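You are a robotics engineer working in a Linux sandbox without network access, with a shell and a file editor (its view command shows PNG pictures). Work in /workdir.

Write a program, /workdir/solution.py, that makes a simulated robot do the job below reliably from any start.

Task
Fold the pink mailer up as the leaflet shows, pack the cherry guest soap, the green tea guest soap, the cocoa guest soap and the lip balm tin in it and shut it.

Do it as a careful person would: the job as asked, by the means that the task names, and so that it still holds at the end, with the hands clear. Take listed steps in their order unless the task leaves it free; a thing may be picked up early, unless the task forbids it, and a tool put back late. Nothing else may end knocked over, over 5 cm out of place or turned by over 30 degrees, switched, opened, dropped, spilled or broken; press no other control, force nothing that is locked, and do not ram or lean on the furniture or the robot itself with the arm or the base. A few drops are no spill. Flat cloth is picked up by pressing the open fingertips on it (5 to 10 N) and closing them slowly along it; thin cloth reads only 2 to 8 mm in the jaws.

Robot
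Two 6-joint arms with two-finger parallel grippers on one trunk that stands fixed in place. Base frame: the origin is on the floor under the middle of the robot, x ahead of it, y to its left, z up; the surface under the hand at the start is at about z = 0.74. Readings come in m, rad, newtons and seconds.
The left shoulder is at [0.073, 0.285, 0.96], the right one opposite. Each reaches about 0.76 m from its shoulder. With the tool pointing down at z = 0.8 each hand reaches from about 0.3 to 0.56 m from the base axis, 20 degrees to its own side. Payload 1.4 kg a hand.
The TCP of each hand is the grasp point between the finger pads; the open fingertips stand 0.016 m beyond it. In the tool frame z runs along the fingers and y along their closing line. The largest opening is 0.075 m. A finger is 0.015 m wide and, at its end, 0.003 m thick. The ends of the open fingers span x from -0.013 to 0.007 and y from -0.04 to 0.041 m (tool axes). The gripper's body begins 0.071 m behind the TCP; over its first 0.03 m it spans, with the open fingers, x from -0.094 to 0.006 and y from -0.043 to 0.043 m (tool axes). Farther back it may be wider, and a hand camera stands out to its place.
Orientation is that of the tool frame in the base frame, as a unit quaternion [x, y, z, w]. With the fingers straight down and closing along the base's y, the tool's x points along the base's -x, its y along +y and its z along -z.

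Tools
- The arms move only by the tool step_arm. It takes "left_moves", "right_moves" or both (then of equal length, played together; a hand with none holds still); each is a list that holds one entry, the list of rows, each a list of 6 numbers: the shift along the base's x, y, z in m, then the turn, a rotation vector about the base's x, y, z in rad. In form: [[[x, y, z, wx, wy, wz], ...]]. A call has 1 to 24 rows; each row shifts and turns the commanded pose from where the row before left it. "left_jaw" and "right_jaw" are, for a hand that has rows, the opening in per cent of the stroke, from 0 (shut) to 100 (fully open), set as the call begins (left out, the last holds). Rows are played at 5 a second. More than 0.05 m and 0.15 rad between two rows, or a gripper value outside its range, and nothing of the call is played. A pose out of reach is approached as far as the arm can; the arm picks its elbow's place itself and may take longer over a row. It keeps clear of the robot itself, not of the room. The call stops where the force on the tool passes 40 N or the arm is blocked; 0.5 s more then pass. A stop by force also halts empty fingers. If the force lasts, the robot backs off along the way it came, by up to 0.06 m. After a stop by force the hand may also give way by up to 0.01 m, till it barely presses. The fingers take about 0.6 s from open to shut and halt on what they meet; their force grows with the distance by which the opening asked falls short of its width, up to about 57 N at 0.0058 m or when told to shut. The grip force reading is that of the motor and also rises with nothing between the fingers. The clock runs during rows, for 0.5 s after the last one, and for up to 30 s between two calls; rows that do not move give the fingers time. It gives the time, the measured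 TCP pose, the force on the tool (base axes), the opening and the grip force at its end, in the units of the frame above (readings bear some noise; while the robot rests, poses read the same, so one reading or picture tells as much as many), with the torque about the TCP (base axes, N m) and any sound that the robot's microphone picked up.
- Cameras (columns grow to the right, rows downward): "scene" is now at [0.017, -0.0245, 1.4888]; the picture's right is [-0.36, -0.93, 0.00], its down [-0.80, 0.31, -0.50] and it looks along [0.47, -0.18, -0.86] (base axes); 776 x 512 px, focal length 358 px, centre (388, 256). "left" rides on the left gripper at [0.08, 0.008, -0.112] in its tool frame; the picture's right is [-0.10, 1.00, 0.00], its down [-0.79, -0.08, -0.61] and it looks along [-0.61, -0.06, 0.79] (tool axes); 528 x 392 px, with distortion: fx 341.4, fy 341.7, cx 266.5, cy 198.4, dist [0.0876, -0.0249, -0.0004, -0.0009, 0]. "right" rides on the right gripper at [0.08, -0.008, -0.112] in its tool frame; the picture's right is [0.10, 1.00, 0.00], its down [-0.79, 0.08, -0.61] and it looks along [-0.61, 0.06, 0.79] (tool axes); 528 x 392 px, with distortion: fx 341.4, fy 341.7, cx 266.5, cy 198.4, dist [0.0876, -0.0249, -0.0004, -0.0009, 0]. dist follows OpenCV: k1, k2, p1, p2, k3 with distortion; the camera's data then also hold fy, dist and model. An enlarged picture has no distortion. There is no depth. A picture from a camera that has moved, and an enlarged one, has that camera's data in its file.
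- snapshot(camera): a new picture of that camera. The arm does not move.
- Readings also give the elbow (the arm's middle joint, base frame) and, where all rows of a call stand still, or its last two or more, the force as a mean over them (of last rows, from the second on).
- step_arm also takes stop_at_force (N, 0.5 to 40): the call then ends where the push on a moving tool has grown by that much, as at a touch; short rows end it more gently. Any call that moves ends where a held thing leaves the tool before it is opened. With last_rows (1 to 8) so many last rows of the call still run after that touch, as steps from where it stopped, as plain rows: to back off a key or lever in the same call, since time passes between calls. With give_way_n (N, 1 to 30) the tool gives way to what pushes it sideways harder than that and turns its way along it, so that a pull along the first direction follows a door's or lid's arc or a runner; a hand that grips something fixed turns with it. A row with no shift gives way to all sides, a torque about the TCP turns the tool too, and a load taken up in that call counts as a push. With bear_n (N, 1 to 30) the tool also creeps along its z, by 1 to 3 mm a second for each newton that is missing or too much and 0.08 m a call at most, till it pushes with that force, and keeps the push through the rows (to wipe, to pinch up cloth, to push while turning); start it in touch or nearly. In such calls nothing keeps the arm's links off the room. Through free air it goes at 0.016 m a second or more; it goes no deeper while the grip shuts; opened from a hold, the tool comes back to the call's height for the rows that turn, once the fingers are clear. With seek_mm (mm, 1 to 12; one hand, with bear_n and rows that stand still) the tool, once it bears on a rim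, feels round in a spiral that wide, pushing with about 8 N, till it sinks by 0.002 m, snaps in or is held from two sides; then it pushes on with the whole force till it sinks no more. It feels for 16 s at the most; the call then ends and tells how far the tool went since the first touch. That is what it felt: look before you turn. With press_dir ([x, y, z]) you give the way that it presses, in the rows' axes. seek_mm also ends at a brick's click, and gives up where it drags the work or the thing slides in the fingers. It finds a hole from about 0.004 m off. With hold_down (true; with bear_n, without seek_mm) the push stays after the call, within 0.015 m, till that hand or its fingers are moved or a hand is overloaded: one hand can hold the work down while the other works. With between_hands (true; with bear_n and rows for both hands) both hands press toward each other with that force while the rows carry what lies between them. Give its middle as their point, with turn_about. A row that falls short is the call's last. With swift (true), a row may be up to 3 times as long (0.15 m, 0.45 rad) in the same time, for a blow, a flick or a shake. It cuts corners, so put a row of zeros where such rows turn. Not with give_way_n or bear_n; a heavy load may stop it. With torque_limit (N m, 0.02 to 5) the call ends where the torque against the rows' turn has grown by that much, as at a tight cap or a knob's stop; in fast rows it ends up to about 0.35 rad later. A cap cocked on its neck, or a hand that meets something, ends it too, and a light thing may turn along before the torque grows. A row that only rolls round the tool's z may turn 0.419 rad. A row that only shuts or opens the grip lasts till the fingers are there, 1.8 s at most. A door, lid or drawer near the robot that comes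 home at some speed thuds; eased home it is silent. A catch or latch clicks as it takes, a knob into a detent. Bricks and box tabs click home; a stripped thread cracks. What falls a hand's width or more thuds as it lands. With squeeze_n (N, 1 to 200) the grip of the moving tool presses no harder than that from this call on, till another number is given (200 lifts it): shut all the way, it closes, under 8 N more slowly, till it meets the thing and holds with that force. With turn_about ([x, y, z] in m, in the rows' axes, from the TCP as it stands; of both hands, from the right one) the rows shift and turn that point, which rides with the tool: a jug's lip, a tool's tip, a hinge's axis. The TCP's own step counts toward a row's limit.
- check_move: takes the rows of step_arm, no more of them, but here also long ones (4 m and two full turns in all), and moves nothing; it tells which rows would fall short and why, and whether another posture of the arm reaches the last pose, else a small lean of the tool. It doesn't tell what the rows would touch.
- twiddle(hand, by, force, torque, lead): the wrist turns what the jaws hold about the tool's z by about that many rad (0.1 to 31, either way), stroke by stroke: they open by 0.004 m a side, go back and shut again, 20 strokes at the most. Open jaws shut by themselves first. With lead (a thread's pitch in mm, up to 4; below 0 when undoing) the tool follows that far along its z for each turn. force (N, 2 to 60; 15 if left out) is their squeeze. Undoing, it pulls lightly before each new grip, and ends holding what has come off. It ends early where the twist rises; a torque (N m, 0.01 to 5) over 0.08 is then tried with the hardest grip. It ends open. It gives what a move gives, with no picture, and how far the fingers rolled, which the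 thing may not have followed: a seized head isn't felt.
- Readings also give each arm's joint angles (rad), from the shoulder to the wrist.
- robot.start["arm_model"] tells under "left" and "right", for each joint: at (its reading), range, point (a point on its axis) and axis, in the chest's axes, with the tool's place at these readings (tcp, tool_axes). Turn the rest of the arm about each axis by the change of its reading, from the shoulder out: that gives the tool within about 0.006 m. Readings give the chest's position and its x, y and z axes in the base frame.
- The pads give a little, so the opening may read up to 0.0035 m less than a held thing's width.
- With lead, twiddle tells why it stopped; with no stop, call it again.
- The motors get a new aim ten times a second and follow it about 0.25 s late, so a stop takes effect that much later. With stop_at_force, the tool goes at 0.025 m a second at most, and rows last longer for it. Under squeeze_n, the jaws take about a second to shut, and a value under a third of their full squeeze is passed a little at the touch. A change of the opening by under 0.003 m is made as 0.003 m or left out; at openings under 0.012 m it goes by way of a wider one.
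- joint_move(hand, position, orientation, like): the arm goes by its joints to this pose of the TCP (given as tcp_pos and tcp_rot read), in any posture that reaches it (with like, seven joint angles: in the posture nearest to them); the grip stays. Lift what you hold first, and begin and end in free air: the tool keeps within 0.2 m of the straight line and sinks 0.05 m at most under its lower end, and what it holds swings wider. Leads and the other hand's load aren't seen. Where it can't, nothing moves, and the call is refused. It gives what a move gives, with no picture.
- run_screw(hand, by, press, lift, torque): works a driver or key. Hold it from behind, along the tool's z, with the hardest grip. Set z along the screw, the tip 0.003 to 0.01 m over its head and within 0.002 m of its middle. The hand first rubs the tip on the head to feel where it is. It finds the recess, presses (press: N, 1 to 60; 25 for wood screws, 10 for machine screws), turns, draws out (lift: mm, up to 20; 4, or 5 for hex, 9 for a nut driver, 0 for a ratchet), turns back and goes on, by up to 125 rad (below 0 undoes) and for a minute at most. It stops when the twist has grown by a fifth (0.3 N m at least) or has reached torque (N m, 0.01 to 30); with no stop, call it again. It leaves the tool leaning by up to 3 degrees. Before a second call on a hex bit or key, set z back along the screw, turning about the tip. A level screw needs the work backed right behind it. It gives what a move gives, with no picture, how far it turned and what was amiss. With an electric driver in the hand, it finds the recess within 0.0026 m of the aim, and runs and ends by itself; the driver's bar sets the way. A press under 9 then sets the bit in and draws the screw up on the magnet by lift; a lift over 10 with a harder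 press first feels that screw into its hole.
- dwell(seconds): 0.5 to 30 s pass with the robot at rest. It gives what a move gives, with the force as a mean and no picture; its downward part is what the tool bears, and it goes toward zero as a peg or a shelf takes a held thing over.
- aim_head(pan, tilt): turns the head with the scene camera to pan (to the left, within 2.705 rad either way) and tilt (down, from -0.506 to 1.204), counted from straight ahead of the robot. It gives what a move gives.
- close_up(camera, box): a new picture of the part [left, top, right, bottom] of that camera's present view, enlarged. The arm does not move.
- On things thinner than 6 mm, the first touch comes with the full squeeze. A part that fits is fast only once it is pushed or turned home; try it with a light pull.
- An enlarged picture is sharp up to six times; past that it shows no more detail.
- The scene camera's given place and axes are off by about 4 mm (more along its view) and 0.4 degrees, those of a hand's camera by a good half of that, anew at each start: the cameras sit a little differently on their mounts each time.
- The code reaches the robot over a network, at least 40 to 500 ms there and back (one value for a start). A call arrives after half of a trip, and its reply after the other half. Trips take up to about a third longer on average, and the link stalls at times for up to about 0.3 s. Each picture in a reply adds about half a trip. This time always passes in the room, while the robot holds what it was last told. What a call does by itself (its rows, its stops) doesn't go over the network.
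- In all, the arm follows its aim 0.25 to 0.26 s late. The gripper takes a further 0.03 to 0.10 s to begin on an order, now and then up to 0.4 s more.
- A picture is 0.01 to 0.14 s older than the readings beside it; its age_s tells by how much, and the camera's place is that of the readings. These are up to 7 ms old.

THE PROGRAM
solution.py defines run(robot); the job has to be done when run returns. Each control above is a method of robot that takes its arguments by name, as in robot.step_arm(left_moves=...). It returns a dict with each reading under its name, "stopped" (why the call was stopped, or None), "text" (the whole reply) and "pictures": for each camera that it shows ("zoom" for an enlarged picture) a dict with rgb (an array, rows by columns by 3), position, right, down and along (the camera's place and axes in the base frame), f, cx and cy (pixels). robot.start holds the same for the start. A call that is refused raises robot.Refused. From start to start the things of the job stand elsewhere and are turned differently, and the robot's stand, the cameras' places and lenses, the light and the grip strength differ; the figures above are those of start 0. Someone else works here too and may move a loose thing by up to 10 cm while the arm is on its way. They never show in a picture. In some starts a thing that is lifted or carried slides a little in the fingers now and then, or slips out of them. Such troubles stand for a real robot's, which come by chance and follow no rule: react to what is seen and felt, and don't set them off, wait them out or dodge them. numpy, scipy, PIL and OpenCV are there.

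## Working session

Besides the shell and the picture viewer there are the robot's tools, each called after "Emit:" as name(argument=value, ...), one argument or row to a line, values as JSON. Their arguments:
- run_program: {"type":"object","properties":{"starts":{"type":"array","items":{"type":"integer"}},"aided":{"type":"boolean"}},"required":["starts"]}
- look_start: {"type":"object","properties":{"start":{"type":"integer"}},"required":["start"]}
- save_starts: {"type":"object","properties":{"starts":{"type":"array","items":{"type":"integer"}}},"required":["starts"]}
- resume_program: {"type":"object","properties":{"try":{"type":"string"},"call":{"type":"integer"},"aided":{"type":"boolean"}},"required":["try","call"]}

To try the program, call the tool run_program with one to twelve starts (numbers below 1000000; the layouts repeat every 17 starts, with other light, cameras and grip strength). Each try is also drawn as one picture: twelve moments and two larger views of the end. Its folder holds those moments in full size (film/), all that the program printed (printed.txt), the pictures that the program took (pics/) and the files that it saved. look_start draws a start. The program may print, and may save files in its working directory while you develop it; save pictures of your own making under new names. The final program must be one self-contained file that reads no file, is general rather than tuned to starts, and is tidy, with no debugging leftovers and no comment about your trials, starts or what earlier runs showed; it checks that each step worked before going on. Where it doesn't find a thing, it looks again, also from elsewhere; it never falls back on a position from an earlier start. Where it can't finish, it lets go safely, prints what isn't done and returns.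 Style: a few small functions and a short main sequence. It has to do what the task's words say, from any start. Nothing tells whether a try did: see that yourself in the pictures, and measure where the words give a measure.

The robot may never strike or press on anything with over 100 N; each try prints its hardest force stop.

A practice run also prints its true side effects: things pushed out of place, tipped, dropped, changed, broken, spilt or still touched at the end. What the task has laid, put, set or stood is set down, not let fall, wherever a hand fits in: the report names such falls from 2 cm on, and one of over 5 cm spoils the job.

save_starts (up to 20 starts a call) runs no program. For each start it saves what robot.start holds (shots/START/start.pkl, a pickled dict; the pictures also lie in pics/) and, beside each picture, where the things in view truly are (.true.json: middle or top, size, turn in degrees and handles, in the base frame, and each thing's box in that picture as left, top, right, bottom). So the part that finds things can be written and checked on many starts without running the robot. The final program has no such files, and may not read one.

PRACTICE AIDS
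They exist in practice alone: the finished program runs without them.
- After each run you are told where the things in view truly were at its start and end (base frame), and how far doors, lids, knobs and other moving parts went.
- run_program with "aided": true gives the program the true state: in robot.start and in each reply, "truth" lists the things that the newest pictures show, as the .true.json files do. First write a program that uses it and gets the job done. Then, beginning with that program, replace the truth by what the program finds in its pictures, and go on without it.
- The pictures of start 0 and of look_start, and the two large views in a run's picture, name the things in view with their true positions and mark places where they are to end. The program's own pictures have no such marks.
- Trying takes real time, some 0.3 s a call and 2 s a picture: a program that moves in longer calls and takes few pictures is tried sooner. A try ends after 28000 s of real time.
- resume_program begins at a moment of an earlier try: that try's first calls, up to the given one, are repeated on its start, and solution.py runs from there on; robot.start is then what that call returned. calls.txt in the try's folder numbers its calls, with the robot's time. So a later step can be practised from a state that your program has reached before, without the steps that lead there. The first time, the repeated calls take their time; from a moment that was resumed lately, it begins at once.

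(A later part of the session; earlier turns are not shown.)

```bash
cd /workdir && cat src/g_moves.py src/z_main.py dev.py
```

```text
# Corners of the two shut fingers, and the ways in which a hand may press down with them.
FINGERS = np.array([(x, side * y, z) for z, back, y in ((0, -6, 3), (-10, -14, 4), (-20, -23, 5.5), (-30, -31, 7), (-42, -41, 11),
                                                        (-55, -52, 15), (-70, -75, 20)) for x in (back, 6) for side in (1, -1)])
PALM = np.array([6.0, 0, -87])
PRESSING = ANY_WAY[ANY_WAY[:, 2, 2] < -0.63][::2]


def under(hand, names, spot, push, off=0, **state):
    """Every way to lay the shut fingers against the outer face of a panel (and those level with it), with a cost for each."""
    T = hand.panel(names[0], **state)
    ways = T[:3, :3].T @ ANY_WAY
    points = [*spot, 0] + FINGERS @ ways.transpose(0, 2, 1)
    sides = [PRISMS.get("left_" + name, PRISMS.get(name))[:8] for name in names]
    within = np.min([(points[..., :2] @ planes[:, :2].T + planes[:, 3]).max(-1) for planes in sides], 0) < 2
    depth = np.where(within, points[..., 2], 0).max(1) + off
    k = key(apply(T, [*spot, 0] - np.outer(depth, Z)), ANY_WAY, push * T[:3, 2], **state)
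    return k, np.where(ways[:, 2, 2] > -0.72, depth / 40, 99)


def sweep(hand, stages, most=180, **options):
    """One key of each stage, so that the hand has room all along and turns little, and by most degrees at a time."""
    ways, total, last = None, None, None
    for k, cost in stages:
        q = hand.posture(k.T)
        some = np.flatnonzero((np.minimum(q - LOW, HIGH - q).min(1) > 0.08) & (cost < 99) | (len(q) == 1))
        require(len(some), f"the {hand.name} hand does not reach there")
        q, R = q[some], k.T[some, :3, :3].reshape(-1, 9)
        cost = cost[some] + worry(hand.room(q, k.jaw, k.state, **options))
        if ways is None:
            ways, total = some[:, None], cost
        else:
            steps = 1.5 * ((q * q).sum(1)[:, None] + (last[0] ** 2).sum(1) - 2 * q @ last[0].T) + total
            steps += 50 * (R @ last[1].T < 1 + 2 * np.cos(np.radians(most)))
            ways, total = np.c_[ways[steps.argmin(1)], some], cost + steps.min(1)
        last = q, R
    return [k._replace(T=k.T[i]) for (k, _), i in zip(stages, ways[total.argmin()])]


def push_round(hand, name, table, seconds, follower="lid"):
    """Folds a small flap by pushing from behind, holds it so that the crease sets, and goes back the same way.
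    The table has rows of its angle, the spot on it, the force, the distance from it, and the angle of a crease that gives way."""
    table = np.array(table, float)
    table = np.insert(table, range(1, len(table)), (table[1:] + table[:-1]) / 2, 0)
    stages = [under(hand, [name], spot, push, off, **{name: angle, follower: other}) for angle, *spot, push, off, other in table]
    keys = sweep(hand, [(backed(stages[0][0], 35), stages[0][1]), *stages], 23)
    arrive(hand, keys[0])
    hand.do(*keys[1:], step=20, rest=5 * seconds)
    hand.do(*map(backed, keys[-2:4:-1]), backed(keys[5], 30, 35))
    hand.expect(**{name: 0.56 * table[-1, 0]})


def touch_down(hand, k):
    """Sets the fingertips down gently, from just above the key."""
    hand.do(backed(k, up=9), keep=0.5)
    hand.do(k._replace(force=-4 * Z), step=4, turn=0.02)


def pinch(spot, heading, flip):
    """Poses in the flat drawing that hold the card by its faces, the fingers pointing along heading."""
    along = turns(2, np.radians(heading)) @ X
    across = np.multiply.outer(flip, Z)
    return pose(np.insert(np.float64(spot), 2, CARD / 2, -1), np.stack([np.cross(across, along), across, along], -1))


def carry(hand, force=ZERO, torque=ZERO, point=ZERO, **state):
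    """The key in which the hand has its panel when the creases stand so."""
    return Key(hand.panel(hand.held, **state) @ hand.grip, np.asarray(force, float), point, np.asarray(torque, float), 3, state)


def note_grip(hand, name, **state):
    """Checks that the fingers are shut on the card, and notes where they have it."""
    require(0.8 < hand.opening < 4.5, f"the {hand.name} hand does not hold the {name} panel")
    T = inv(hand.panel(name, **state)) @ hand.place()
    hand.held, hand.grip = name, pinch(T[:2, 3], azimuth(T[:3, 2]), np.sign(T[2, 1]))
    return hand.grip


def take(hand, name, grips, states=({},), cost=0):
    """Takes a standing panel by its faces, with that one of the grips that leaves most room in all the states."""
    keys = [Key(hand.panel(name, **state) @ grips, ZERO, ZERO, ZERO, 3, state) for state in states]
    keys = hand.choose([backed(keys[0], 48)._replace(jaw=45), *keys], cost, skip=[name, PANELS[name][0]])[0]
    arrive(hand, keys[0])
    hand.do(keys[1], step=20)
    hand.go(jaw=0, rest=2, squeeze_n=200)
    note_grip(hand, name, **states[0])


def best_place(rig, jobs, effort=0.3, together=True):
    """Where on the table the mailer leaves the hands most room for these (hand, key) jobs and can be slid to; and the cost."""
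    x, y, yaw = rig.M[0, 3], rig.M[1, 3], azimuth(rig.M[:3, 0])
    moves = grid(np.arange(-120, 200, 15), np.arange(-150, 151, 15), np.arange(-42, 43, 6))
    moves = moves[(abs(x + moves[:, 0] - 410) < 100) & (abs(yaw + moves[:, 2]) < 46) | ~moves.any(1)]
    cost = 0.006 * norm(moves * [1, 1, 2.5]) + effort * moves.any(1)
    rim = MAILER.edges(panels(np.eye(4), rig.angles))[0][::7]
    now = rig.ground.gap(apply(rig.M, rim)).min()
    for part in (0.33, 0.67, 1):
        places = pose(TABLE * Z) @ slide(*([x, y, yaw] + part * moves).T)
        cost += 0.4 * np.maximum(min(22, now + 12 * (part == 1)) - rig.ground.gap(apply(places, rim)).min(1), 0)
    cost += 0.4 * np.maximum(rig.ground.edge + 15 - apply(places, [(-64, 100, 0), (-64, -100, 0)])[..., 0].min(1), 0)
    places, cost = places[cost.argsort()[:1500]], np.sort(cost)[:1500]
    for hand in dict(jobs):
        keys = [k for h, k in jobs if h is hand]
        mates = [(hand.mate.posture(carry(hand.mate).T, places), 3)] if together and hand.mate.held else ()
        rooms = [hand.room(hand.posture(k.T, places), k.jaw, mates=mates) for k in keys]
        cost += worry(np.min(rooms, 0))
        tips = apply(places @ hand.mirror, [k.T[:3, 3] for k in keys])
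        cost += 0.4 * np.where(tips[..., 2] < TABLE + 5, np.maximum(rig.ground.edge + 20 - tips[..., 0], 0), 0).max(1)
    return places[cost.argmin()], cost.min()


def drag(rig, goal):
    """Draws the flat mailer toward the goal, with a fingertip of each hand pressed on it; it follows about half the way."""
    hands, keys = list(rig.hands.values()), {}
    for hand in hands:
        k = key((30, 125, 2), PRESSING, -4 * Z)
        there = k._replace(T=hand.local(goal) @ k.T)
        keys[hand] = hand.choose([k, there], 4 * abs(PRESSING[:, 1, 2] + 0.2), mates=())[0][0]
    for hand in hands:
        arrive(hand, backed(keys[hand], up=30))
    for hand in hands:
        touch_down(hand, keys[hand])
    for hand, k in keys.items():
        keys[hand] = k._replace(T=hand.place(), force=k.force + 2 * unit(apply(hand.local(goal), k.T[:3, 3]) - k.T[:3, 3]))
    rig.play({hand: [hand.command(k, M) for M in between(rig.M, goal, 8)] for hand, k in keys.items()}, rest=1)
    rig.M = between(rig.M, goal, 2)[0]
    for hand in hands:
        hand.withdraw(up=40)
    if not track(rig, [*(look(rig, hand) for hand in hands), overview(rig)]):
        inspect(hands[0])


def let_go(hand):
    """Opens the fingers and takes them clear: back along themselves off a pinched panel or from under a flap, else upward."""
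    upward = hand.held in ("base", None) and hand.place()[1, 3] < 120
    hand.withdraw(jaw=max(hand.opening, 40), back=0 if upward else 55, up=75 if upward else 0)
    hand.idle = True


def press_down(hand, **options):
    hand.bear(carry(hand, -16 * Z, point=0.6 * PALM) if hand.held == "base" else carry(hand, -12 * Z), **options)


def shift(hand, goal):
    """Slides the mailer by the wall that the hand holds."""
    if not np.allclose(goal, hand.rig.M):
        hand.go(*[hand.command(carry(hand, -2 * Z), M) for M in between(hand.rig.M, goal, 6)], step=18)
        hand.rig.M = goal


def tipped(hand, **state):
    """The key in which the hand has the box tipped toward its own side."""
    if hand.held == "base":
        return carry(hand, -5 * Z, -200 * X, 0.6 * PALM, roll=-13)
    return carry(hand, 0.5 * Z, -50 * X, roll=-18, lift=45, **state)


def hold_box(hand, jobs, **loose):
    """Has the hand slide the box that it holds to the best place for the other hand's jobs, and press it down there."""
    shift(hand, best_place(hand.rig, jobs(hand.mate))[0])
    press_down(hand)
    inspect(hand.mate, **loose)
    if hand.locked:
        hand.grip = hand.place()
    elif hand.held == "base":
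        press_down(hand)
    else:
        note_grip(hand, hand.held)


def find_things(rig):
    views = survey(rig)
    rig.goods = {name: spot(name, views, BOARD)[0] for name in SLOTS}


def hold_front(rig):
    """Gets a hand to hold the front wall: from above if it stands, else by prying it off the table."""
    if rig.angles.get("front", 0) > 38:
        hand = min(rig.hands.values(), key=lambda hand: worry(hand.room(hand.posture(held_key(hand).T), 3, mates=())))
        take(hand, "front", FRONT_GRIPS, ({}, dict(front=90)))
    else:
        hand = lay_out(rig)
        take_front_wall(hand)
        break_back_crease(hand)
    return hand


def stand_walls(rig):
    hand = next((hand for hand in rig.hands.values() if hand.held), None) or hold_front(rig)
    if hand.angle("back") < 55:
        raise_back_wall(hand.mate)
    raise_front_wall(hand)
    hold_box(hand, prop_jobs, back=10)
    fold_ears(hand.mate)
    prop_walls(hand.mate)


def set_box(hand):
    """Slides the folded box to where it is packed and shut best, lets go and sees that it holds together."""
    rig = hand.rig
    places = [best_place(rig, [*end_jobs(closer), (hand, carry(hand))], together=False) for closer in rig.hands.values()]
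    hand.mate.park()
    shift(hand, min(places, key=lambda place: place[1])[0])
    let_go(hand)
    inspect(hand, left_outer=12, right_outer=12)
    for hand in rig.hands.values():
        if hand.angle("outer") < 78:
            hand.locked = False
            hand.expect(top=55, inner=57)
    require(hand.locked and hand.mate.locked, "a side wall has come open")


def fold_box(rig):
    hands = list(rig.hands.values())
    if not any(hand.locked or hand.held == "base" for hand in hands):
        stand_walls(rig)
    for hand in sorted(hands, key=lambda hand: bool(hand.held)):
        if not hand.locked:
            if not hand.mate.held:
                take_side(hand.mate)
            if hand.held:
                let_go(hand)
            fold_side(hand)
    for hand in hands:
        if hand.held:
            set_box(hand)


def clear_hands(rig, keep_hold):
    """Brings the hands to rest; but one that holds the box well may go on holding it."""
    for hand in sorted(rig.hands.values(), key=lambda hand: bool(hand.held)):
        try:
            if hand.fetched:
                put_back(hand)
            holding = hand.held and 0.8 < hand.opening < 12
            if holding:
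                press_down(hand, step=15)
            if not (keep_hold and holding):
                if not hand.idle:
                    let_go(hand)
                hand.park()
        except Trouble as trouble:
            print(f"The {hand.name} hand is not clear: {trouble}.")


def take_stock(rig):
    """Looks at how the mailer stands now, with every crease in doubt that is neither held nor locked."""
    loose = {"back": 25, "lid": 25, "tuck": 25, "left_wing": 25, "right_wing": 25}
    for hand in rig.hands.values():
        if not hand.locked:
            loose.update({hand.own(name): 30 for name in ("outer", "front_ear", "back_ear")})
    if any(hand.locked or hand.held == "base" for hand in rig.hands.values()):
        del loose["back"]
    elif not any(hand.held for hand in rig.hands.values()):
        loose = {"front": 30, **loose}
    rig.angles.update(lift=0, swing=0, roll=0)
    inspect(next(hand for hand in rig.hands.values() if not hand.held), **loose)


def attempt(rig, step):
    """Tries a step until it has worked, each time from what is seen anew. Tells whether it has."""
    for count in range(5):
        try:
            if count and rig.goods:
                take_stock(rig)
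            step(rig)
            return True
        except (Trouble, ValueError, IndexError, cv2.error) as trouble:
            print(f"Trouble: {trouble}.")
            clear_hands(rig, keep_hold=count < 3)
    return False


def run(robot):
    rig = Rig(robot)
    steps = [(find_things, "finding the mailer"), (fold_box, "folding it"), (pack_goods, "packing it"), (close_box, "shutting it")]
    while steps and attempt(rig, steps[0][0]):
        steps.pop(0)
    clear_hands(rig, keep_hold=False)
    print("Not done: " + ", ".join(what for _, what in steps) + "." if steps else "The mailer is folded, packed and shut.")
import glob,pickle,os,copy,time,sys,traceback,inspect as _ins
for _f in sorted(glob.glob('/workdir/src/*.py')): exec(compile(open(_f).read(),_f,'exec'))
np.set_printoptions(precision=1,suppress=True,linewidth=220)
SN={'front':'F','back':'B','lid':'L','tuck':'T'}
for _h in SIDE:
    for _a,_b in (('outer','o'),('top','t'),('inner','i'),('front_ear','fe'),('back_ear','be'),('wing','w')): SN[f'{_h}_{_a}']=_h[0]+_b
def tname(n):
    n=n[12:].replace(' wall','').replace('lid wing','wing'); return 'tuck' if 'tuck' in n else n.replace(' ','_')
def xyy(M): return np.array([M[0,3],M[1,3],azimuth(M[:3,0])])
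def iv(v): return '['+' '.join(f'{x:.0f}' for x in v)+']'
class D: film=(); when=lambda who:True; log=sys.stdout; n=0; rig=None; seen={}; shown={}; mt=None; lastmt=None; items={}; t0=time.time(); gauge=np.zeros(3); states={}
def P(*a): print(*a,file=D.log,flush=True)
def caller():
    fr=[f.name for f in traceback.extract_stack() if '/src/' in f.filename and f.name not in ('send','play','go','do','bear','<lambda>','<listcomp>')]
    return '/'.join(fr[-2:])
def truth(r):
    for t in r.get('truth') or []:
        if t['name']=='pink mailer': D.mt=(round(t['centre'][0]*1e3),round(t['centre'][1]*1e3),round(t['yaw']+90),round(t['tilt']))
        elif 'now' in t: D.seen[tname(t['name'])]=t['now']
        elif ('soap' in t['name'] or 'tin' in t['name'] or 'board' in t['name']) and 'centre' in t and 'goal' not in t['name']: D.items[t['name']]=(*np.round(np.array(t['centre'])*1e3),t['yaw']+90,t['tilt'])
def changes():
    c={k:v for k,v in D.seen.items() if abs(v-D.shown.get(k,0))>1.4}; D.shown.update(c)
    o=' '.join(f'{SN.get(k,k)}={v:.0f}' for k,v in c.items())
    if D.mt and (D.lastmt is None or max(abs(np.array(D.mt)-D.lastmt))>1): o+=f' M{iv(D.mt)}'; D.lastmt=D.mt
    for k,v in D.items.items():
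        if k in D.shown and max(abs(np.array(v)-D.shown[k]))>3: o+=f' {k[:5]}{iv(v)}'; D.shown[k]=v
        D.shown.setdefault(k,v)
    return o
class Spy:
    def __init__(s,robot): s.robot,s.start,s.Refused=robot,robot.start,robot.Refused; truth(s.start)
    def __getattr__(s,k):
        def f(**kw):
            D.n+=1; r=getattr(s.robot,k)(**kw); truth(r); return r
        return f
_send=Rig.send
def shot(s,cams=None):
    for cam in cams or D.film:
        if cam=='scene':
            first=s.robot.start['pictures']['scene']; p=apply(inv(s.scene)@s.M,grid([-130,260],[-230,230],[0,170])); px=p[:,:2]/p[:,2:]*first['f']+[first['cx'],first['cy']]
            size=np.array(first['rgb'].shape[1::-1]); box=[*np.clip(px.min(0),0,size-80),*np.clip(px.max(0),80,size)]
        else: box=[0,0,528,392]
        n=D.n; cv2.imwrite(f'f{n:03d}{cam[0]}.png',s.robot.close_up(camera=cam,box=[int(k) for k in box])['pictures']['zoom']['rgb'][...,::-1])
def send(s,aims,**kw):
    r=_send(s,aims,**kw); c=changes(); who=caller()
    if 'travel' in who:
        for h in aims:
            if abs((h.aim-h.q)/FRICTION).max()>5: P('   OFF',h.name[0],np.degrees(h.aim-h.q))
        if not c and not r and 'reach' not in s.reply['text'] and 'leant' not in s.reply['text']: return r
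    if r and 'left the tool' not in r:
        P('   STOPPED',*[f'{h.name[0]} q{iv(np.degrees(h.q))} aim{iv(np.degrees(p[-1]))}' for h,p in aims.items()],[k for k in s.reply if ' ' in k and len(k)>20])
        if 'reach' in r:
            h,p=next(iter(aims.items())); A,B=chain(h.name,np.array([h.q,p[-1]]))[6]@TCP
            P('   CHECK',s.robot.check_move(**{h.name+'_moves':[[(gap(A,B)/[1000,1000,1000,1,1,1]).tolist()]]})['text'][:400].replace('\n',' '))
    odd=[l for l in s.reply['text'].split('\n') if ('reach' in l or 'leant' in l or 'short' in l or 'itself' in l) and 'pink' not in l]
    if odd: P('   NOTE',' | '.join(odd)[:330])
    o=f'{D.n} {who} '
    for i,h in enumerate(aims):
        F=(h.push()@(s.M@h.mirror)[:3,:3])
        if i==0 or h.bearing is None: o+=f"{h.name[0]}{iv(h.place()[:3,3])}P{iv(F)}"+(f"w{h.opening:.1f}/{h.squeeze:.0f} " if 1<h.opening<72 else ' ')
    P(o+c+(f' STOP {r[:200]}' if r else '')+(f" [{s.reply['heard']}]" if s.reply.get('heard') else ''))
    lag=max(abs(h.aim-h.q).max() for h in s.hands.values())
    if lag>0.16: P(f'   LAG {lag:.2f}')
    if D.film and D.when(who): shot(s)
    return r
Rig.send=send
_track=track
def track(rig,views,loose={}):
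    global fit
    f0=fit; res=[]
    def spyfit(*a): r=f0(*a); res.append(f'{r[2]}/{r[3]:.2f}'); return r
    fit=spyfit; before=xyy(rig.M)
    try: ok=_track(rig,views,loose)
    finally: fit=f0
    err=xyy(rig.M)-np.array(D.mt[:3])-D.gauge if D.mt else 0
    bad=' '.join(f'{SN[k]}{rig.angles.get(k,0):.0f}({v:.0f})' for k,v in D.seen.items() if abs(rig.angles.get(k,0)-v)>5 or k in loose)
    P(f'{D.n} track {"" if ok else "FAIL"}',*res,'moved',iv(xyy(rig.M)-before),'err',err,bad,changes())
    pickle.dump((before,rig.M,rig.angles,dict(D.seen),D.mt,D.gauge,loose,[(v.picture,v.C,v.balls) for v in views]),open(f'track{D.n:03d}.pkl','wb'))
    return ok
_choose=Hand.choose
def ways(h,k):
    R=k.T[:3,:3]; return f"{np.degrees(np.arccos(-R[2,2])):.0f}>{azimuth(R[:,2]):.0f}"
def choose(s,keys,cost=0,**kw):
    r=_choose(s,keys,cost,**kw); m=np.min([s.room(s.posture(k.T),k.jaw,k.state,**kw) for k in r[0]],0)
    P(f'   choose {s.name[0]} {caller()} {r[2]:.1f}',ways(s,r[0][0]),iv(m)); return r
Hand.choose=choose
_sweep=sweep
def sweep(h,stages,*a,**kw):
    ks=_sweep(h,stages,*a,**kw); P('   sweep',h.name[0],*[ways(h,k) for k in ks],iv(np.min([h.room(h.posture(k.T),k.jaw,k.state,**kw) for k in ks],0))); return ks
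_best=best_place
def best_place(rig,jobs,*a,**kw):
    M,c=_best(rig,jobs,*a,**kw)
    P('   place',jobs[0][0].name[0],iv(xyy(rig.M)),'->',iv(xyy(M)),f'{c:.1f}',*[iv(np.min([h.room(h.posture(k.T,M),k.jaw,mates=()) for g,k in jobs if g is h],0)[:4]) for h in dict(jobs)],f'rim {rig.ground.gap(apply(M,MAILER.edges(panels(np.eye(4),rig.angles))[0])).min():.0f}'); return M,c
def snapshot(rig):
    return copy.deepcopy(({k:v for k,v in vars(rig).items() if k not in ('robot','reply','hands','ground')},vars(rig.ground),{n:{k:v for k,v in vars(h).items() if k not in ('rig','radii')} for n,h in rig.hands.items()},D.gauge))
def restore(rig,st):
    st[0].setdefault('goods',{})
    vars(rig).update(st[0]); vars(rig.ground).update(st[1]); D.gauge=st[3]
    for n,h in rig.hands.items(): vars(h).update(st[2][n]); h.read(rig.reply); h.aim=h.aim
def mark(rig,name):
    D.states[D.n]=snapshot(rig); pickle.dump(D.states,open('states.pkl','wb')); P(f'=== {D.n} {name} t={rig.reply["clock"]:.0f} real={time.time()-D.t0:.0f}')
def marked(name):
    f=globals()[name]
    def g(a,*b,**kw):
        rig=a if isinstance(a,Rig) else a.rig; mark(rig,name+('' if a is rig else ' '+a.name)); return f(a,*b,**kw)
    globals()[name]=g
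_survey=survey
def survey(rig):
    log=D.log; D.log=open('survey.txt','a')
    try: views=_survey(rig); pickle.dump((rig.M,D.items,[(v.picture,v.C,v.balls) for v in views]),open("survey.pkl","wb"))
    finally: D.log=log
    D.gauge=xyy(rig.M)-D.mt[:3] if D.mt else D.gauge; P('gauge',D.gauge,'edge',rig.ground.edge)
    cv2.imwrite('ground.png',np.uint8(np.clip(np.dstack([rig.ground.distances[0]*4+40*(rig.ground.distances[0]>0),rig.ground.distances[1]*4+40*(rig.ground.distances[1]>0),rig.ground.seen[0]*20]),0,255))[::-1,::-1]); return views
for _n in 'survey lay_out take_front_wall break_back_crease raise_back_wall raise_front_wall hold_box fold_ear prop_walls raise_flap roll_over lock set_box take_stock pack fold_wing fold_tuck shut_lid'.split():
    if _n in globals(): marked(_n)
_run=run
def print(*a,file=None,flush=False):
    import builtins
    if file is None and D.log is not sys.stdout:
        e=sys.exc_info()[1]; P('RETRY',*a,' '.join(f.name for f in traceback.extract_tb(e.__traceback__) if '/src/' in f.filename) if e else '')
        if e: mark(D.rig,'TROUBLE'); shot(D.rig,['scene'])
        D.troubles=getattr(D,'troubles',0)+1
        if D.troubles>getattr(D,'most',3): raise RuntimeError('too many troubles')
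    builtins.print(*a,file=file,flush=flush)
def whole(rig,first=0):
    steps=[find_things,fold_box,pack_goods,close_box][first:]
    while steps and attempt(rig,steps[0]): steps.pop(0)
    clear_hands(rig,False); P('LEFT',[s.__name__ for s in steps],{k:round(v) for k,v in D.seen.items()})
def session(robot,steps,resume=None):
    D.log=open('log.txt','w'); spy=Spy(robot)
    if resume:
        f=f'/workdir/runs/{resume[0]}/start.pkl'
        spy.start={**robot.start,'pictures':pickle.load(open(f if os.path.exists(f) else f'/workdir/shots/{resume[0].split("start")[1]}/start.pkl','rb'))['pictures']}
    pickle.dump(spy.start,open('start.pkl','wb')); rig=D.rig=Rig(spy)
    if resume: D.n=resume[1]; restore(rig,pickle.load(open(f'/workdir/runs/{resume[0]}/states.pkl','rb'))[resume[1]])
    try:
        steps(rig); mark(rig,'END')
    except Exception as e:
        P('FAILED',repr(e),'' if isinstance(e,Trouble) else traceback.format_exc()[-900:],' '.join(f.name for f in traceback.extract_tb(e.__traceback__) if '/src/' in f.filename)); mark(rig,'FAILED')
```

```bash
cd /workdir && cat src/a_math.py src/b_arm.py src/c_card.py
```

```text
import re
from collections import namedtuple

import cv2
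import numpy as np
from scipy.optimize import least_squares
from scipy.spatial.transform import Rotation

X, Y, Z = np.eye(3)
ZERO = np.zeros(3)
SIDE = {"left": 1, "right": -1}
OTHER = {"left": "right", "right": "left"}
TABLE = 740.0


def spin(v):
    return cv2.Rodrigues(np.asarray(v, float))[0]


def rot(axis, degrees):
    return spin(np.asarray(axis, float) / np.linalg.norm(axis) * np.radians(degrees))


def turns(axis, angle):
    """Rotation matrices about a coordinate axis, for an array of angles in rad."""
    R = np.zeros(np.shape(angle) + (3, 3))
    i, j = (axis + 1) % 3, (axis + 2) % 3
    R[..., axis, axis] = 1
    R[..., i, i] = R[..., j, j] = np.cos(angle)
    R[..., j, i] = np.sin(angle)
    R[..., i, j] = -R[..., j, i]
    return R


def pose(p, R=np.eye(3)):
    T = np.zeros(np.broadcast_shapes(np.shape(p)[:-1], np.shape(R)[:-2]) + (4, 4))
    T[..., :3, :3], T[..., :3, 3], T[..., 3, 3] = R, p, 1
    return T


def inv(T):
    return pose(-T[:3, :3].T @ T[:3, 3], T[:3, :3].T)


def apply(T, p):
    shift = T[..., None, :3, 3] if T.ndim > 2 else T[:3, 3]
    return np.asarray(p, float) @ np.swapaxes(T[..., :3, :3], -1, -2) + shift


def about(point, R):
    """The turn R about a point."""
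    return pose(point - R @ np.asarray(point, float), R)


def gap(A, B):
    """The shift and the rotation vector that lead from one pose to another."""
    return np.r_[B[:3, 3] - A[:3, 3], Rotation.from_matrix(B[:3, :3] @ A[:3, :3].T).as_rotvec()]


def norm(v):
    return np.linalg.norm(v, axis=-1)


def unit(v):
    return v / np.maximum(norm(v), 1e-9)[..., None]


def nudge(x):
    """The pose for a shift and a rotation vector."""
    return pose(x[:3], spin(x[3:6]))


def slide(x, y, degrees):
    """Poses for shifts along the table and turns about the vertical."""
    return pose(np.stack(np.broadcast_arrays(x, y, 0.0), -1), turns(2, np.radians(degrees)))


def grid(*axes):
    return np.stack(np.meshgrid(*axes, indexing="ij"), -1).reshape(-1, len(axes))


def between(A, B, count):
    """So many poses on the straight way from A, the last of them B."""
    d = gap(A, B)
    return np.array([pose(A[:3, 3] + f * d[:3], spin(f * d[3:]) @ A[:3, :3]) for f in np.linspace(0, 1, count + 1)[1:]])


def azimuth(v):
    return np.degrees(np.arctan2(v[..., 1], v[..., 0]))


def ramp(x, low, high):
    return np.clip((x - low) / (high - low), 0, 1)


class Trouble(Exception):
    pass


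def require(condition, complaint):
    if not condition:
        raise Trouble(complaint)


# The arms. The working point of a hand is the middle between its fingertips.
DOWN = np.diag([-1.0, 1.0, -1.0])
UPPER, FORE, CRANK, WRIST = 263.93, 245.0, 60.06, 74.73
TIP, TCP = np.array([44.0, 0.0, 181.56]), pose([0, 0, -16.0])
LOW = np.array([-2.583, -1.536, 0.5, -1.536, -1.536, -2.059])
HIGH = np.array([3.019, 2.059, 3.054, 1.536, 1.536, 2.059])
STIFFNESS = np.array([80, 80, 80, 10, 10, 10]) * 1000.0
FRICTION = np.radians([0.3, 0.8, 0.5, 0.5, 0.4, 0.3])
SHELF = np.array([[-1000, -440, 795], [162, 440, 860]])

# Spheres that cover an arm: link (6 hand, 3 wrist, 2 forearm), x, y, z, radius, and whether it rides on a finger.
# Those with a y have a twin on the other side.
BALLS = [(6, 0, 1, -5, 5, 1), (6, -1, 2, -15, 7, 1), (6, -4, 2, -26, 9, 1), (6, -17, 2, -26, 6, 1), (6, -3, 3, -42, 9, 1),
         (6, -16, 3, -42, 9, 1), (6, -30, 3, -40, 7, 1), (6, -4, 6, -60, 11, 1), (6, -24, 6, -60, 11, 1),
         (6, -46, 6, -58, 10, 1), (6, -6, 10, -80, 13, 1), (6, -35, 10, -78, 13, 1), (6, -62, 10, -76, 13, 1),
         (6, -85, 12, -79, 13, 1), (6, -10, 30, -100, 15, 0), (6, -44, 30, -100, 15, 0), (6, -82, 30, -101, 15, 0),
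         (6, -10, 0, -100, 15, 0), (6, -84, 0, -111, 20, 0), (6, -44, 0, -134, 31, 0), (6, -45, 0, -177, 33, 0),
         (6, 84, 0, -137, 20, 0), (6, 45, 0, -140, 10, 0), (6, 10, 0, -140, 10, 0),
         (3, -73, 0, 78, 30, 0), (3, -71, 0, 51, 30, 0), (3, -5, 0, 4, 49, 0),
         (2, -60, 0, 195, 38, 0), (2, -60, 0, 135, 37, 0), (2, -60, 0, 75, 40, 0)]
BALLS = np.array(BALLS + [(k, x, -y, z, r, -f) for k, x, y, z, r, f in BALLS if y], float)
RADII = BALLS[:, 4]
AT_TIP = (BALLS[:, 0] == 6) & (BALLS[:, 3] > -30)


def shoulder(hand):
    return np.array([60.0, 300.0 * SIDE[hand], 960.0])


def chain(hand, q):
    """The frames of the six joints and of the fingertips, for an array of joint angles."""
    s = SIDE[hand]
    steps = ((shoulder(hand), 2, -s), (20 * X, 1, 1), (UPPER * Z, 1, 1), ([-CRANK, 0, FORE], 1, 1),
             (WRIST * Z, 0, -s), (0 * Z, 2, -s))
    frames = [np.eye(4)]
    for k, (link, axis, sign) in enumerate(steps):
        frames.append(frames[-1] @ pose(link, turns(axis, sign * q[..., k])))
    return frames[1:] + [frames[-1] @ pose(TIP)]


def joints(hand, T):
    """The joint angles for an array of fingertip poses; out of reach, the elbow's angle falls under its range."""
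    s, R = SIDE[hand], T[..., :3, :3]
    w = T[..., :3, 3] - R @ TIP - shoulder(hand)
    yaw = np.arctan2(w[..., 1], w[..., 0])
    R = turns(2, -yaw) @ R
    pitch = np.arctan2(R[..., 0, 2], R[..., 2, 2]) % (2 * np.pi)
    R = turns(1, -pitch) @ R
    r, z = norm(w[..., :2]) - 20 - WRIST * np.sin(pitch), w[..., 2] - WRIST * np.cos(pitch)
    fore = np.hypot(FORE, CRANK)
    c = (r * r + z * z - UPPER ** 2 - fore ** 2) / (2 * UPPER * fore)
    bend = np.arccos(np.clip(c, -1, 1))
    q2 = np.arctan2(r, z) - np.arctan2(fore * np.sin(bend), UPPER + fore * np.cos(bend))
    q3 = bend + np.arctan2(CRANK, FORE) - np.maximum(c - 1, 0) * 10
    return np.stack([-s * yaw, q2, q3, pitch - q2 - q3, -s * np.arctan2(-R[..., 1, 2], R[..., 2, 2]),
                     -s * np.arctan2(-R[..., 0, 1], R[..., 0, 0])], -1)


def jacobian(hand, q, point=ZERO):
    """How a point of the hand shifts (three columns) and the hand turns (three more) with each joint."""
    frames, s = np.stack(chain(hand, q), -3), SIDE[hand]
    axes = (frames[..., :6, :3, :3] @ np.array([-s * Z, Y, Y, Y, -s * X, -s * Z])[..., None])[..., 0]
    levers = frames[..., 6:, :3, :] @ [*point, 1] - frames[..., :6, :3, 3]
    return np.concatenate([np.cross(axes, levers), axes], -1)


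def spheres(hand, q, opening):
    frames, local = chain(hand, q), BALLS[:, 1:4] + np.outer(BALLS[:, 5], Y) * opening / 2
    centres = np.zeros(q.shape[:-1] + (len(BALLS), 3), np.float32)
    for k in (2, 3, 6):
        on = BALLS[:, 0] == k
        centres[..., on, :] = local[on] @ np.swapaxes(frames[k][..., :3, :3], -1, -2) + frames[k][..., None, :3, 3]
    return centres


def shelf_gap(centres):
    to_shelf = norm(np.maximum(0, np.maximum(SHELF[0] - centres, centres - SHELF[1])))
    return (np.minimum(to_shelf, norm(abs(centres) - shoulder("left")) - 62) - RADII).min(-1)


def arm_gap(a, b):
    d = (a * a).sum(-1)[..., :, None] + (b * b).sum(-1)[..., None, :] - 2 * a @ np.swapaxes(b, -1, -2)
    return (np.sqrt(np.maximum(d, 0)) - RADII[:, None] - RADII).min((-1, -2))


class Arm:
    """One arm: its joints as read and as commanded, and the errors between what is read and what is true."""

    def __init__(self, name, reply):
        self.name, self.errors = name, np.zeros(17)
        self.read(reply)
        self.aim = self.q
        self.mount = TCP @ inv(self.tcp) @ camera_pose(reply["pictures"][name])

    def read(self, reply):
        R = Rotation.from_quat(reply[self.name + "_tcp_rot"]).as_matrix()
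        self.tcp = pose(np.array(reply[self.name + "_tcp_pos"]) * 1000, R)
        self.q = joints(self.name, self.tcp @ inv(TCP))
        self.opening, self.squeeze = max(reply[self.name + "_width"] * 1000, 0), reply[self.name + "_finger_force"]

    def stand(self, errors=None):
        e = self.errors if errors is None else errors
        return pose(e[12:15]) @ about(shoulder(self.name), spin([e[15], e[16], 0]))

    def tip(self, q=None, errors=None):
        e = self.errors if errors is None else errors
        return self.stand(e) @ chain(self.name, (self.q if q is None else q) + e[:6])[6]

    def camera(self, q=None, errors=None):
        return self.tip(q, errors) @ self.mount @ nudge((self.errors if errors is None else errors)[6:12])

    def solve(self, T):
        return joints(self.name, inv(self.stand()) @ T) - self.errors[:6]

    def balls(self, q, opening):
        return apply(self.stand(), spheres(self.name, q + self.errors[:6], opening))

    def body(self):
        """Spheres (rows of centre and radius) around the whole arm as it stands."""
        frames = chain(self.name, self.q)
        upper = np.linspace(frames[1][:3, 3], frames[2][:3, 3], 7)
        return np.r_[np.c_[self.balls(self.q, self.opening), RADII], np.c_[upper, np.full(7, 45)]]

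    def leaning(self, q, force, point=ZERO, torque=ZERO, most=0.15):
        """The command that makes the soft joints rest at q while the hand pushes with this force, or as hard as it may."""
        lag = jacobian(self.name, q, point) @ np.r_[force, torque] / STIFFNESS
        return q + lag / np.maximum(abs(lag).max(-1, keepdims=True) / most, 1)

    def push(self):
        """The force with which the fingertips push, from how far the joints trail their command."""
        J = jacobian(self.name, self.q)[:, :3]
        return np.linalg.lstsq(J / (STIFFNESS * FRICTION)[:, None], (self.aim - self.q) / FRICTION, rcond=None)[0]


# The mailer as a flat drawing: x toward the lid, y to the left, from the middle of its floor.
# A panel is given by its parent, a point on its crease, the axis about which it folds up, and its outline.
CARD = 3.0
EAR = [(67.3, 100), (67.3, 156.8), (70.5, 160), (109.8, 160), (122.7, 137), (125.5, 100)]
PANELS = {
    "base": (None, None, None, [(-64, -103.2), (-64, 103.2), (64, 103.2), (64, -103.2)]),
    "front": ("base", (-64, 0), Y, [(-64, -101.3), (-127, -101.3), (-127, -10.3), (-121.5, -9), (-118, -5.5), (-116.5, 0),
                                    (-118, 5.5), (-121.5, 9), (-127, 10.3), (-127, 101.3), (-64, 101.3)]),
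    "back": ("base", (64, 0), -Y, [(64, -101.3), (64, 101.3), (127.3, 101.3), (127.3, -101.3)]),
    "lid": ("back", (127.3, 0), -Y, [(127.3, -93.7), (127.3, 93.7), (252, 93.7), (252, -93.7)]),
    "tuck": ("lid", (251, 0), -Y, [(251, -88.3), (251, 88.3), (288, 88.3), (296, 86.7), (303, 82), (307.8, 75), (309.5, 67),
                                   (309.5, -67), (307.8, -75), (303, -82), (296, -86.7), (288, -88.3)]),
}
for _h, _s in SIDE.items():
    for _name, _parent, _v, _shape in (
            ("front_ear", "front", 99.8, [(-u, v) for u, v in EAR]),
            ("back_ear", "back", 99.8, EAR),
            ("outer", "base", 103.2, [(-64.2, 103.2), (-65.3, 110), (-65.3, 167.6), (65.3, 167.6), (65.3, 110), (64.2, 103.2)]),
            ("top", _h + "_outer", 166.4, [(-61.3, 166.4), (-61.2, 173.1), (61.2, 173.1), (61.3, 166.4)]),
            ("inner", _h + "_top", 173.1, [(-61.2, 173.1), (-58.2, 234.5), (58.2, 234.5), (61.2, 173.1)]),
            ("wing", "lid", 91.4, [(129.8, 91.4), (131, 102), (135.5, 111), (143, 120), (153, 129), (166, 138), (182, 147),
                                   (226.2, 147), (246, 91.4)])):
        PANELS[f"{_h}_{_name}"] = (_parent, (0, _s * _v), _s * X, [(u, _s * v) for u, v in _shape])


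def frames(M, angles):
    """Where each panel's part of the flat drawing lies, with the creases at these angles and the floor at M;
    but for a lift of the floor, a swing about its back crease and a roll about a side crease."""
    lift, swing, roll = (angles.get(name, 0.0) for name in ("lift", "swing", "roll"))
    M = M @ pose(lift * Z) @ about([64, 0, CARD / 2], rot(Y, swing)) @ about([0, -103 * np.sign(roll), 0], rot(X, roll))
    out = {}
    for name, (parent, at, axis, _) in PANELS.items():
        out[name] = out[parent] @ about([*at, CARD / 2], rot(axis, angles.get(name, 0.0))) if parent else M
    return out


def hull(outline, tolerance):
    return cv2.approxPolyDP(cv2.convexHull(np.float32(outline), clockwise=False), tolerance, True)[:, 0].astype(float)


def prism(outline, low, high, tolerance=2.0):
    """The bounding planes (rows of normal and offset) of a convex prism: at least eight sides, then its two faces."""
    corners = hull(outline, tolerance)
    d = np.roll(corners, -1, 0) - corners
    n = np.c_[d[:, 1], -d[:, 0]] / norm(d)[:, None]
    sides = np.c_[n, np.zeros(len(n)), -(n @ np.array(outline).T).max(1)]
    return np.r_[sides[np.arange(max(len(n), 8)) % len(n)], [[0, 0, -1, low], [0, 0, 1, -high]]]


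PRISMS = {name: prism(panel[3], 0, CARD) for name, panel in PANELS.items()}


def solid_gap(centres, radii, planes):
    """The least distance between the spheres and the prisms."""
    planes = np.float32(planes).transpose(1, 0, 2)
    d = planes[..., :3] @ np.float32(centres).reshape(-1, 3).T + planes[..., 3:]
    d = np.hypot(np.maximum(d[:8].max(0), 0), np.maximum(d[8:].max(0), 0)).min(0)
    return (d.reshape(centres.shape[:-1]) - radii).min(-1)
```

```bash
cd /workdir && cat src/f_sight.py; cat mock.py mocksum.sh sum.sh
```

```text
# Spread of an arm's errors: six joint offsets, the camera's mount, the shift and the tilt of the arm's foot.
ERRORS = np.array([0.02, 0.01, 0.015, 0.045, 0.045, 0.045, 2.5, 2.5, 2.5, 0.004, 0.004, 0.004, 9, 9, 6, 0.008, 0.008])


def look(rig, hand=None, around=None):
    """A new view: all that a hand's camera sees, or the scene camera's picture, or its part around these points."""
    camera = hand.name if hand else "scene"
    first = rig.robot.start["pictures"][camera]
    size = np.array(first["rgb"].shape[1::-1])
    low, high = np.zeros(2), size
    if around is not None:
        points = apply(inv(rig.scene), around)
        pixels, rim = points[:, :2] / points[:, 2:] * first["f"] + [first["cx"], first["cy"]], 70 * first["f"] / points[:, 2].mean()
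        low, high = np.clip(pixels.min(0) - rim, 0, size - 80), np.clip(pixels.max(0) + rim, 80, size)
    picture = rig.robot.close_up(camera=camera, box=[int(k) for k in (*low, *high)])["pictures"]["zoom"]
    if hand:
        hand.q = joints(camera, camera_pose(picture) @ inv(hand.mount))
    return View(picture, hand.camera() if hand else rig.scene, np.concatenate([h.body() for h in rig.hands.values()]))


def overview(rig):
    return look(rig, around=MAILER.edges(panels(rig.M, rig.angles))[0])


def viewpoints(hand, targets, distance):
    """Joint angles with plenty of room from which the hand's camera sees one of the targets above its fingers."""
    sight = ANY_WAY @ hand.mount[:3, :3] @ [0, -0.2, 0.98]
    ways, sight = ANY_WAY[sight[:, 2] < -0.6], sight[sight[:, 2] < -0.6]
    q = hand.solve(pose(np.array(targets)[:, None] - distance * sight - ways @ hand.mount[:3, 3], ways)).reshape(-1, 6)
    q = q[((q > LOW + 0.25) & (q < HIGH - 0.25)).all(1)]
    return q[(hand.room(q, 75, {}, touching=False) > [0, 45, 90, 45, 50]).all(1) & (hand.balls(q, 75)[..., 0].max(1) < 560)]


def unlike(q, start, count):
    """So many of these joint angles, as unlike each other as can be, in a short order from start."""
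    chosen = [start]
    for _ in range(min(count, len(q))):
        chosen.append(q[norm((q[:, None] - chosen) * [1, 1, 1, 1, 1.3, 0.7]).min(1).argmax()])
    order = [chosen.pop(0)]
    while chosen:
        order.append(chosen.pop(abs(np.array(chosen) - order[-1]).max(1).argmin()))
    return order[1:]


def view_from(hand, target, distance=360, avoid=()):
    """Takes the hand's camera to a near place from which the other arm does not hide the target, and looks."""
    q = viewpoints(hand, [target], distance)
    require(len(q), f"the {hand.name} hand finds no place to look from")
    line, others = hand.camera(q)[:, None, :3, 3] - target, hand.mate.body()
    along = np.clip(((others[:, :3] - target) * line).sum(-1) / distance ** 2, 0.25, 1)
    hidden = ramp((norm(target + along[..., None] * line - others[:, :3]) - others[:, 3]).min(1), 90, 0)
    cost = 3 * hidden + 0.4 * abs(q - hand.q).max(1) - line[:, 0, 2] / distance + sum(3 * ramp(norm(q - a), 1.5, 0) for a in avoid)
    hand.travel(q[cost.argmin()])
    hand.idle = True
    return look(hand.rig, hand)


def place_camera(view, M, spread, sure):
    """Where a camera truly is as seen from the flat mailer at M, with the covariance; nothing if the view is poor."""
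    near = M if sure else seek_mailer([view], M, {}, 50, 10)[0]
    x, covariance, count, share = fit(MAILER, [view], [view.pink], lambda x: panels(view.C @ inv(view.C @ nudge(x)) @ near, {}),
                                      np.repeat(spread, 3), (24, 16, 10, 6, 3, 2, 2)[2 * sure:])
    return (inv(near) @ view.C @ nudge(x), covariance) if count > 70 and share > 0.55 else ()


def fit_errors(rig, sights):
    """Sets the arms' errors and the mailer's place so that they explain where the hands' cameras were found."""
    hands = list(rig.hands.values())

    def misfit(x):
        M, errors, out = rig.M @ slide(*x[34:]), dict(zip(hands, x[:34].reshape(2, 17) * ERRORS)), [x[:34], x[34:] / 50]
        for hand, q, found, covariance in sights:
            weight = np.linalg.cholesky(np.linalg.inv(covariance + np.diag([0.7] * 3 + [0.0012] * 3) ** 2)).T
            out.append(weight @ gap(np.eye(4), inv(M @ found) @ hand.camera(q, errors[hand])))
        return np.concatenate(out)

    x = np.r_[hands[0].errors / ERRORS, hands[1].errors / ERRORS, ZERO]
    result = least_squares(misfit, x, loss="soft_l1", f_scale=3, max_nfev=12, ftol=1e-3)
    rig.M = rig.M @ slide(*result.x[34:])
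    hands[0].errors, hands[1].errors = result.x[:34].reshape(2, 17) * ERRORS
    return np.sqrt(np.mean(result.fun[37:] ** 2))


def calibrate(rig, hand, sights):
    """Shows the flat mailer to a hand's camera from many sides, and then the table beside it. Returns the pictures."""
    side, shots = SIDE[hand.name] * Y, []
    for targets, count in ((apply(rig.M, [ZERO, 80 * X, 70 * side]), 8), ([rig.M[:3, 3] + 60 * X + 300 * side], 2)):
        for q in unlike(viewpoints(hand, targets, 360), hand.q, count):
            hand.travel(q)
            view = look(rig, hand)
            shots.append((hand, hand.q, view.picture, view.balls))
            if found := place_camera(view, rig.M, (20, 0.07), False):
                sights.append((hand, hand.q, *found))
                fit_errors(rig, sights)
    hand.park()
    return shots


def survey(rig):
    """Finds the flat mailer, measures the errors of the arms and of the scene camera on it, and maps the table."""
    hands, sights = list(rig.hands.values()), []
    views = [look(rig, hand) for hand in hands]
    for hand in hands:
        hand.errors = np.zeros(17)
        hand.park()
    rig.M = seek_mailer(views + [look(rig)], rig.M, {}, 250, 60)[0]
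    before = overview(rig)
    shots = calibrate(rig, hands[0], sights) + calibrate(rig, hands[1], sights)
    after = overview(rig)
    for _ in range(2):
        sights = [(hand, q, *found) for hand, q, picture, balls in shots
                  if (found := place_camera(View(picture, hand.camera(q), balls), rig.M, (20, 0.07), True))]
        require(all(sum(s[0] is hand for s in sights) > 4 for hand in hands), "the mailer is not seen well")
        misfit = fit_errors(rig, sights)
    require(misfit < 2.5, "the views of the mailer do not agree")
    found = [place_camera(view, rig.M, (12, 0.012), False) for view in (before, after)]
    require(all(found) and norm(gap(inv(found[0][0]), inv(found[1][0]))[:2]) < 5, "the mailer does not lie where it lay")
    rig.scene = rig.M @ found[1][0]
    views = [View(picture, hand.camera(q), balls) for hand, q, picture, balls in shots] + [look(rig)]
    for view in views:
        rig.ground.add(view, rig.M)
    rig.ground.settle()
    return views


def pink_area(views, M, angles):
    """How much more of pink than of other colours the mailer would cover in the pictures, in square mm."""
    return sum((v.cover(M, angles) * v.pinkness).sum() * (norm(v.C[:3, 3] - M[:3, 3]) / v.f) ** 2 for v in views)


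def likely_angle(views, M, angles, name, doubt):
    """The angle of a crease near the expected one at which the mailer covers most pink."""
    return angles.get(name, 0) + doubt * max(np.linspace(-2, 2, 21), key=lambda k: pink_area(
        views, M, {**angles, name: angles.get(name, 0) + k * doubt}) - 80 * k * k)


def sharpest_angle(views, M, angles, name):
    """The angle in a crease's whole range at which most edges show; the present one unless another is clearly better."""
    def score(angle):
        state = {**angles, name: angle}
        found = [view.match(MAILER, view.pink, inv(view.C) @ panels(M, state), 2) for view in views]
        return sum(len(k) - 0.3 * seen for k, _, seen in found) + 0.01 * pink_area(views, M, state) + 8 * (angle == angles[name])

    return max([angles[name], *range(-10, 130 if name == "tuck" else 96, 4)], key=score)


def adjust(views, M, angles, loose):
    """Fits the mailer's place and all its angles to the edges: how many points fit, their share, the place and the angles."""
    names = list(PANELS)[1:]
    first = np.array([angles.get(name, 0.0) for name in names])
    spread = [6 if name in loose else 2.5 if abs(angle) > 5 else 0.7 for name, angle in zip(names, first)]
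    x, _, count, share = fit(MAILER, views, [view.pink for view in views],
                             lambda x: panels(M @ slide(*x[:3]), dict(zip(names, first + x[3:]))),
                             [8, 8, 3, *spread], (14, 9, 6, 4, 3, 3))
    return count, share, M @ slide(*x[:3]), dict(zip(names, first + x[3:]))


def track(rig, views, loose={}):
    """Brings the mailer's place and angles up to date; loose names creases that may be far off, and by how much."""
    tries = []
    for wide in (False, True):
        M, angles = seek_mailer(views, rig.M, rig.angles, 125, 30)[0] if wide else rig.M, dict(rig.angles)
        for name, doubt in loose.items():
            angles[name] = likely_angle(views, M, angles, name, doubt)
        *quality, M, angles = adjust(views, M, angles, loose)
        for name in [name for name, doubt in loose.items() if doubt >= 20]:
            if (angle := sharpest_angle(views, M, angles, name)) != angles[name]:
                *quality, M, angles = adjust(views, M, {**angles, name: angle}, loose)
        tries.append((*quality, M, angles))
        if quality[1] > 0.6:
            break
    count, share, M, angles = max(tries, key=lambda t: t[0])
    found = share > 0.35 and count * share > 22
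    if found:
        rig.M, rig.angles = M, angles
    return found


def inspect(hand, **loose):
    """Has a good look at the mailer with this free hand and the scene camera; again from elsewhere if need be."""
    rig, tried = hand.rig, []
    for _ in range(3):
        view = view_from(hand, apply(rig.M, [10, 30 * SIDE[hand.name], 40]), avoid=tried)
        if track(rig, [view, overview(rig)], {hand.own(name): doubt for name, doubt in loose.items()}):
            return
        tried.append(hand.q)
    raise Trouble("the mailer is not found")


def arrive(hand, k):
    """Takes the hand to a key in free air, and makes sure there that the mailer still stands where it stood."""
    rig = hand.rig
    for _ in range(3):
        hand.travel(hand.posture(k.T), k.jaw)
        before = rig.M
        if not track(rig, [look(rig, hand), overview(rig)]):
            inspect(hand)
        elif norm(gap(before, rig.M) * [1, 1, 1, 150, 150, 150]) < 10:
            return
    raise Trouble("the mailer does not stay in its place")
exec(open('/workdir/dev.py').read())
from lay import L
class Mock:
    class Refused(Exception): pass
    def __init__(s,n):
        s.start=pickle.load(open(f'/workdir/shots/{n}/start.pkl','rb')); s.r=dict(s.start); s.r['stopped']=None
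        s.T={h:pose(s.r[h+'_tcp_pos'],Rotation.from_quat(s.r[h+'_tcp_rot']).as_matrix()) for h in SIDE}
    def step_arm(s,**kw):
        r=s.r=dict(s.r); k=3 if kw.get('swift') else 1; assert len({len(kw[h+'_moves'][0]) for h in SIDE if h+'_moves' in kw})==1
        for h in SIDE:
            if h+'_moves' not in kw: continue
            rows=np.array(kw[h+'_moves'][0]); assert len(rows)<=24 and norm(rows[:,:3]).max()<.05*k and norm(rows[:,3:]).max()<.15*k,rows
            for w in rows: s.T[h]=pose(s.T[h][:3,3]+w[:3],spin(w[3:])@s.T[h][:3,:3])
            r[h+'_tcp_pos']=s.T[h][:3,3]; r[h+'_tcp_rot']=Rotation.from_matrix(s.T[h][:3,:3]).as_quat()
            if h+'_jaw' in kw: r[h+'_width']=max(kw[h+'_jaw']*.00075,.009 if 'lock' in caller() or 'roll' in caller() or 'clamp' in caller() else .039 if 'pick' in caller() else .002)
        r['clock']+=len(rows)*.2+.8; r['heard']='click' if 'lock' in caller() else None; return r
def world(n):
    os.makedirs('/tmp/off',exist_ok=True); os.chdir('/tmp/off')
    rig=Rig(Spy(Mock(n))); T=L[n]; t=T['pink mailer']; rig.M=pose([*np.array(t['centre'][:2])*1e3,740],rot(Z,t['yaw']+90))
    g=rig.ground; g.seen[:]=1; g.bare[:]=1; C=g.CELLS
    edge=MAILER.edges(panels(rig.M,{}))[0][:,0].min()-30; g.bare[:,C[...,0]<edge]=0
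    for a,b in (('cherry guest soap','green tea guest soap'),('cocoa guest soap','lip balm tin')):
        if a in T and b in T:
            B=pose((np.array(T[a]['centre'])+T[b]['centre'])*500,rot(Z,T[a]['yaw']+90)); p=apply(inv(B),C); g.bare[0][(abs(p[...,0])<103)&(abs(p[...,1])<43)]=0
    g.bare[:,(C[...,0]>rig.M[0,3]+300)&(C[...,1]>rig.M[1,3]+230)]=0; g.settle()
    rig.goods={k.replace(' guest',''):pose([*np.array(v['centre'][:2])*1e3,748],rot(Z,v['yaw']+YAW)) for k,v in T.items() if k.replace(' guest','') in SLOTS}
    for k in SLOTS: rig.goods.setdefault(k,pose([400,-400 if SLOTS[k][1]<0 or k==TIN else 400,748]))
    return rig
YAW=90
sight=lambda *a:True
look=lambda *a,**k:None
def track(rig,v,loose={}):
    rig.reply['clock']+=.8
    if 'stand_lid' in caller() and loose.get('back')==5: rig.angles['back']=88
    return True
_lean=Arm.leaning
def leaning(s,q,*a,**k):
    r=_lean(s,q,*a,**k)
    if q.ndim>1: return r
    if (r<LOW).any() or (r>HIGH).any(): P('   ! leaned out of range',caller(),np.degrees(np.minimum(r-LOW,HIGH-r)))
    return q
Arm.leaning=leaning
def send(s,aims,**kw):
    r=_send(s,aims,**kw)
    for h,path in aims.items():
        m=h.room(np.array(path),h.opening).min(0)
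        if (m<[3,8,3,2,10]).any(): P('   ! tight',h.name,caller(),iv(m))
    return r
Rig.send=send
def mark(rig,name): pass
if __name__=='__main__':
    quiet=len(sys.argv)>3
    if quiet: Hand.choose=_choose; sweep=_sweep
    for n in map(int,sys.argv[1:]):
        rig=world(n); P('#####',n); t0=time.time()
        try:
            for h in rig.hands.values(): h.park()
            for step in MOCK if 'MOCK' in globals() else (fold_box,pack_goods,close_box): step(rig)
        except Trouble as e: P('FAILED',e,' '.join(f.name for f in traceback.extract_tb(e.__traceback__)))
        P(f'   sim {rig.reply["clock"]:.0f} cpu {time.time()-t0:.1f}')
python3 mock.py "$@" 2>&1 | python3 -c "
import sys,re
out=[]
for l in sys.stdin:
    if l.startswith('#####'): print(' '.join(out)); out=[l.strip()[6:]+':']; drags=0
    elif 'place' in l:
        m=re.search(r'place (.) (\[.*?\]) -> (\[.*?\]) (\S+)',l); out.append(f'{m[1]}{float(m[4]):.0f}')
    elif '!' in l: out.append(re.sub(r'\s+',' ',l.strip())[2:70])
    elif 'FAILED' in l or 'Error' in l or 'File' in l: out.append(l.strip()[:200])
    elif ' sim ' in l: out.append(l.split()[1]+'s')
print(' '.join(out))
"
# summary of a run number: stops, failures and last lines
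for d in runs/$1_start*; do echo "## $d: $(grep -c . $d/log.txt) lines, $(grep '^===' $d/log.txt | tail -1)"; grep -E 'STOP|FAIL|CHECK|RETRY' $d/log.txt | grep -v 'left the tool' | cut -c1-${2:-200}; done
```

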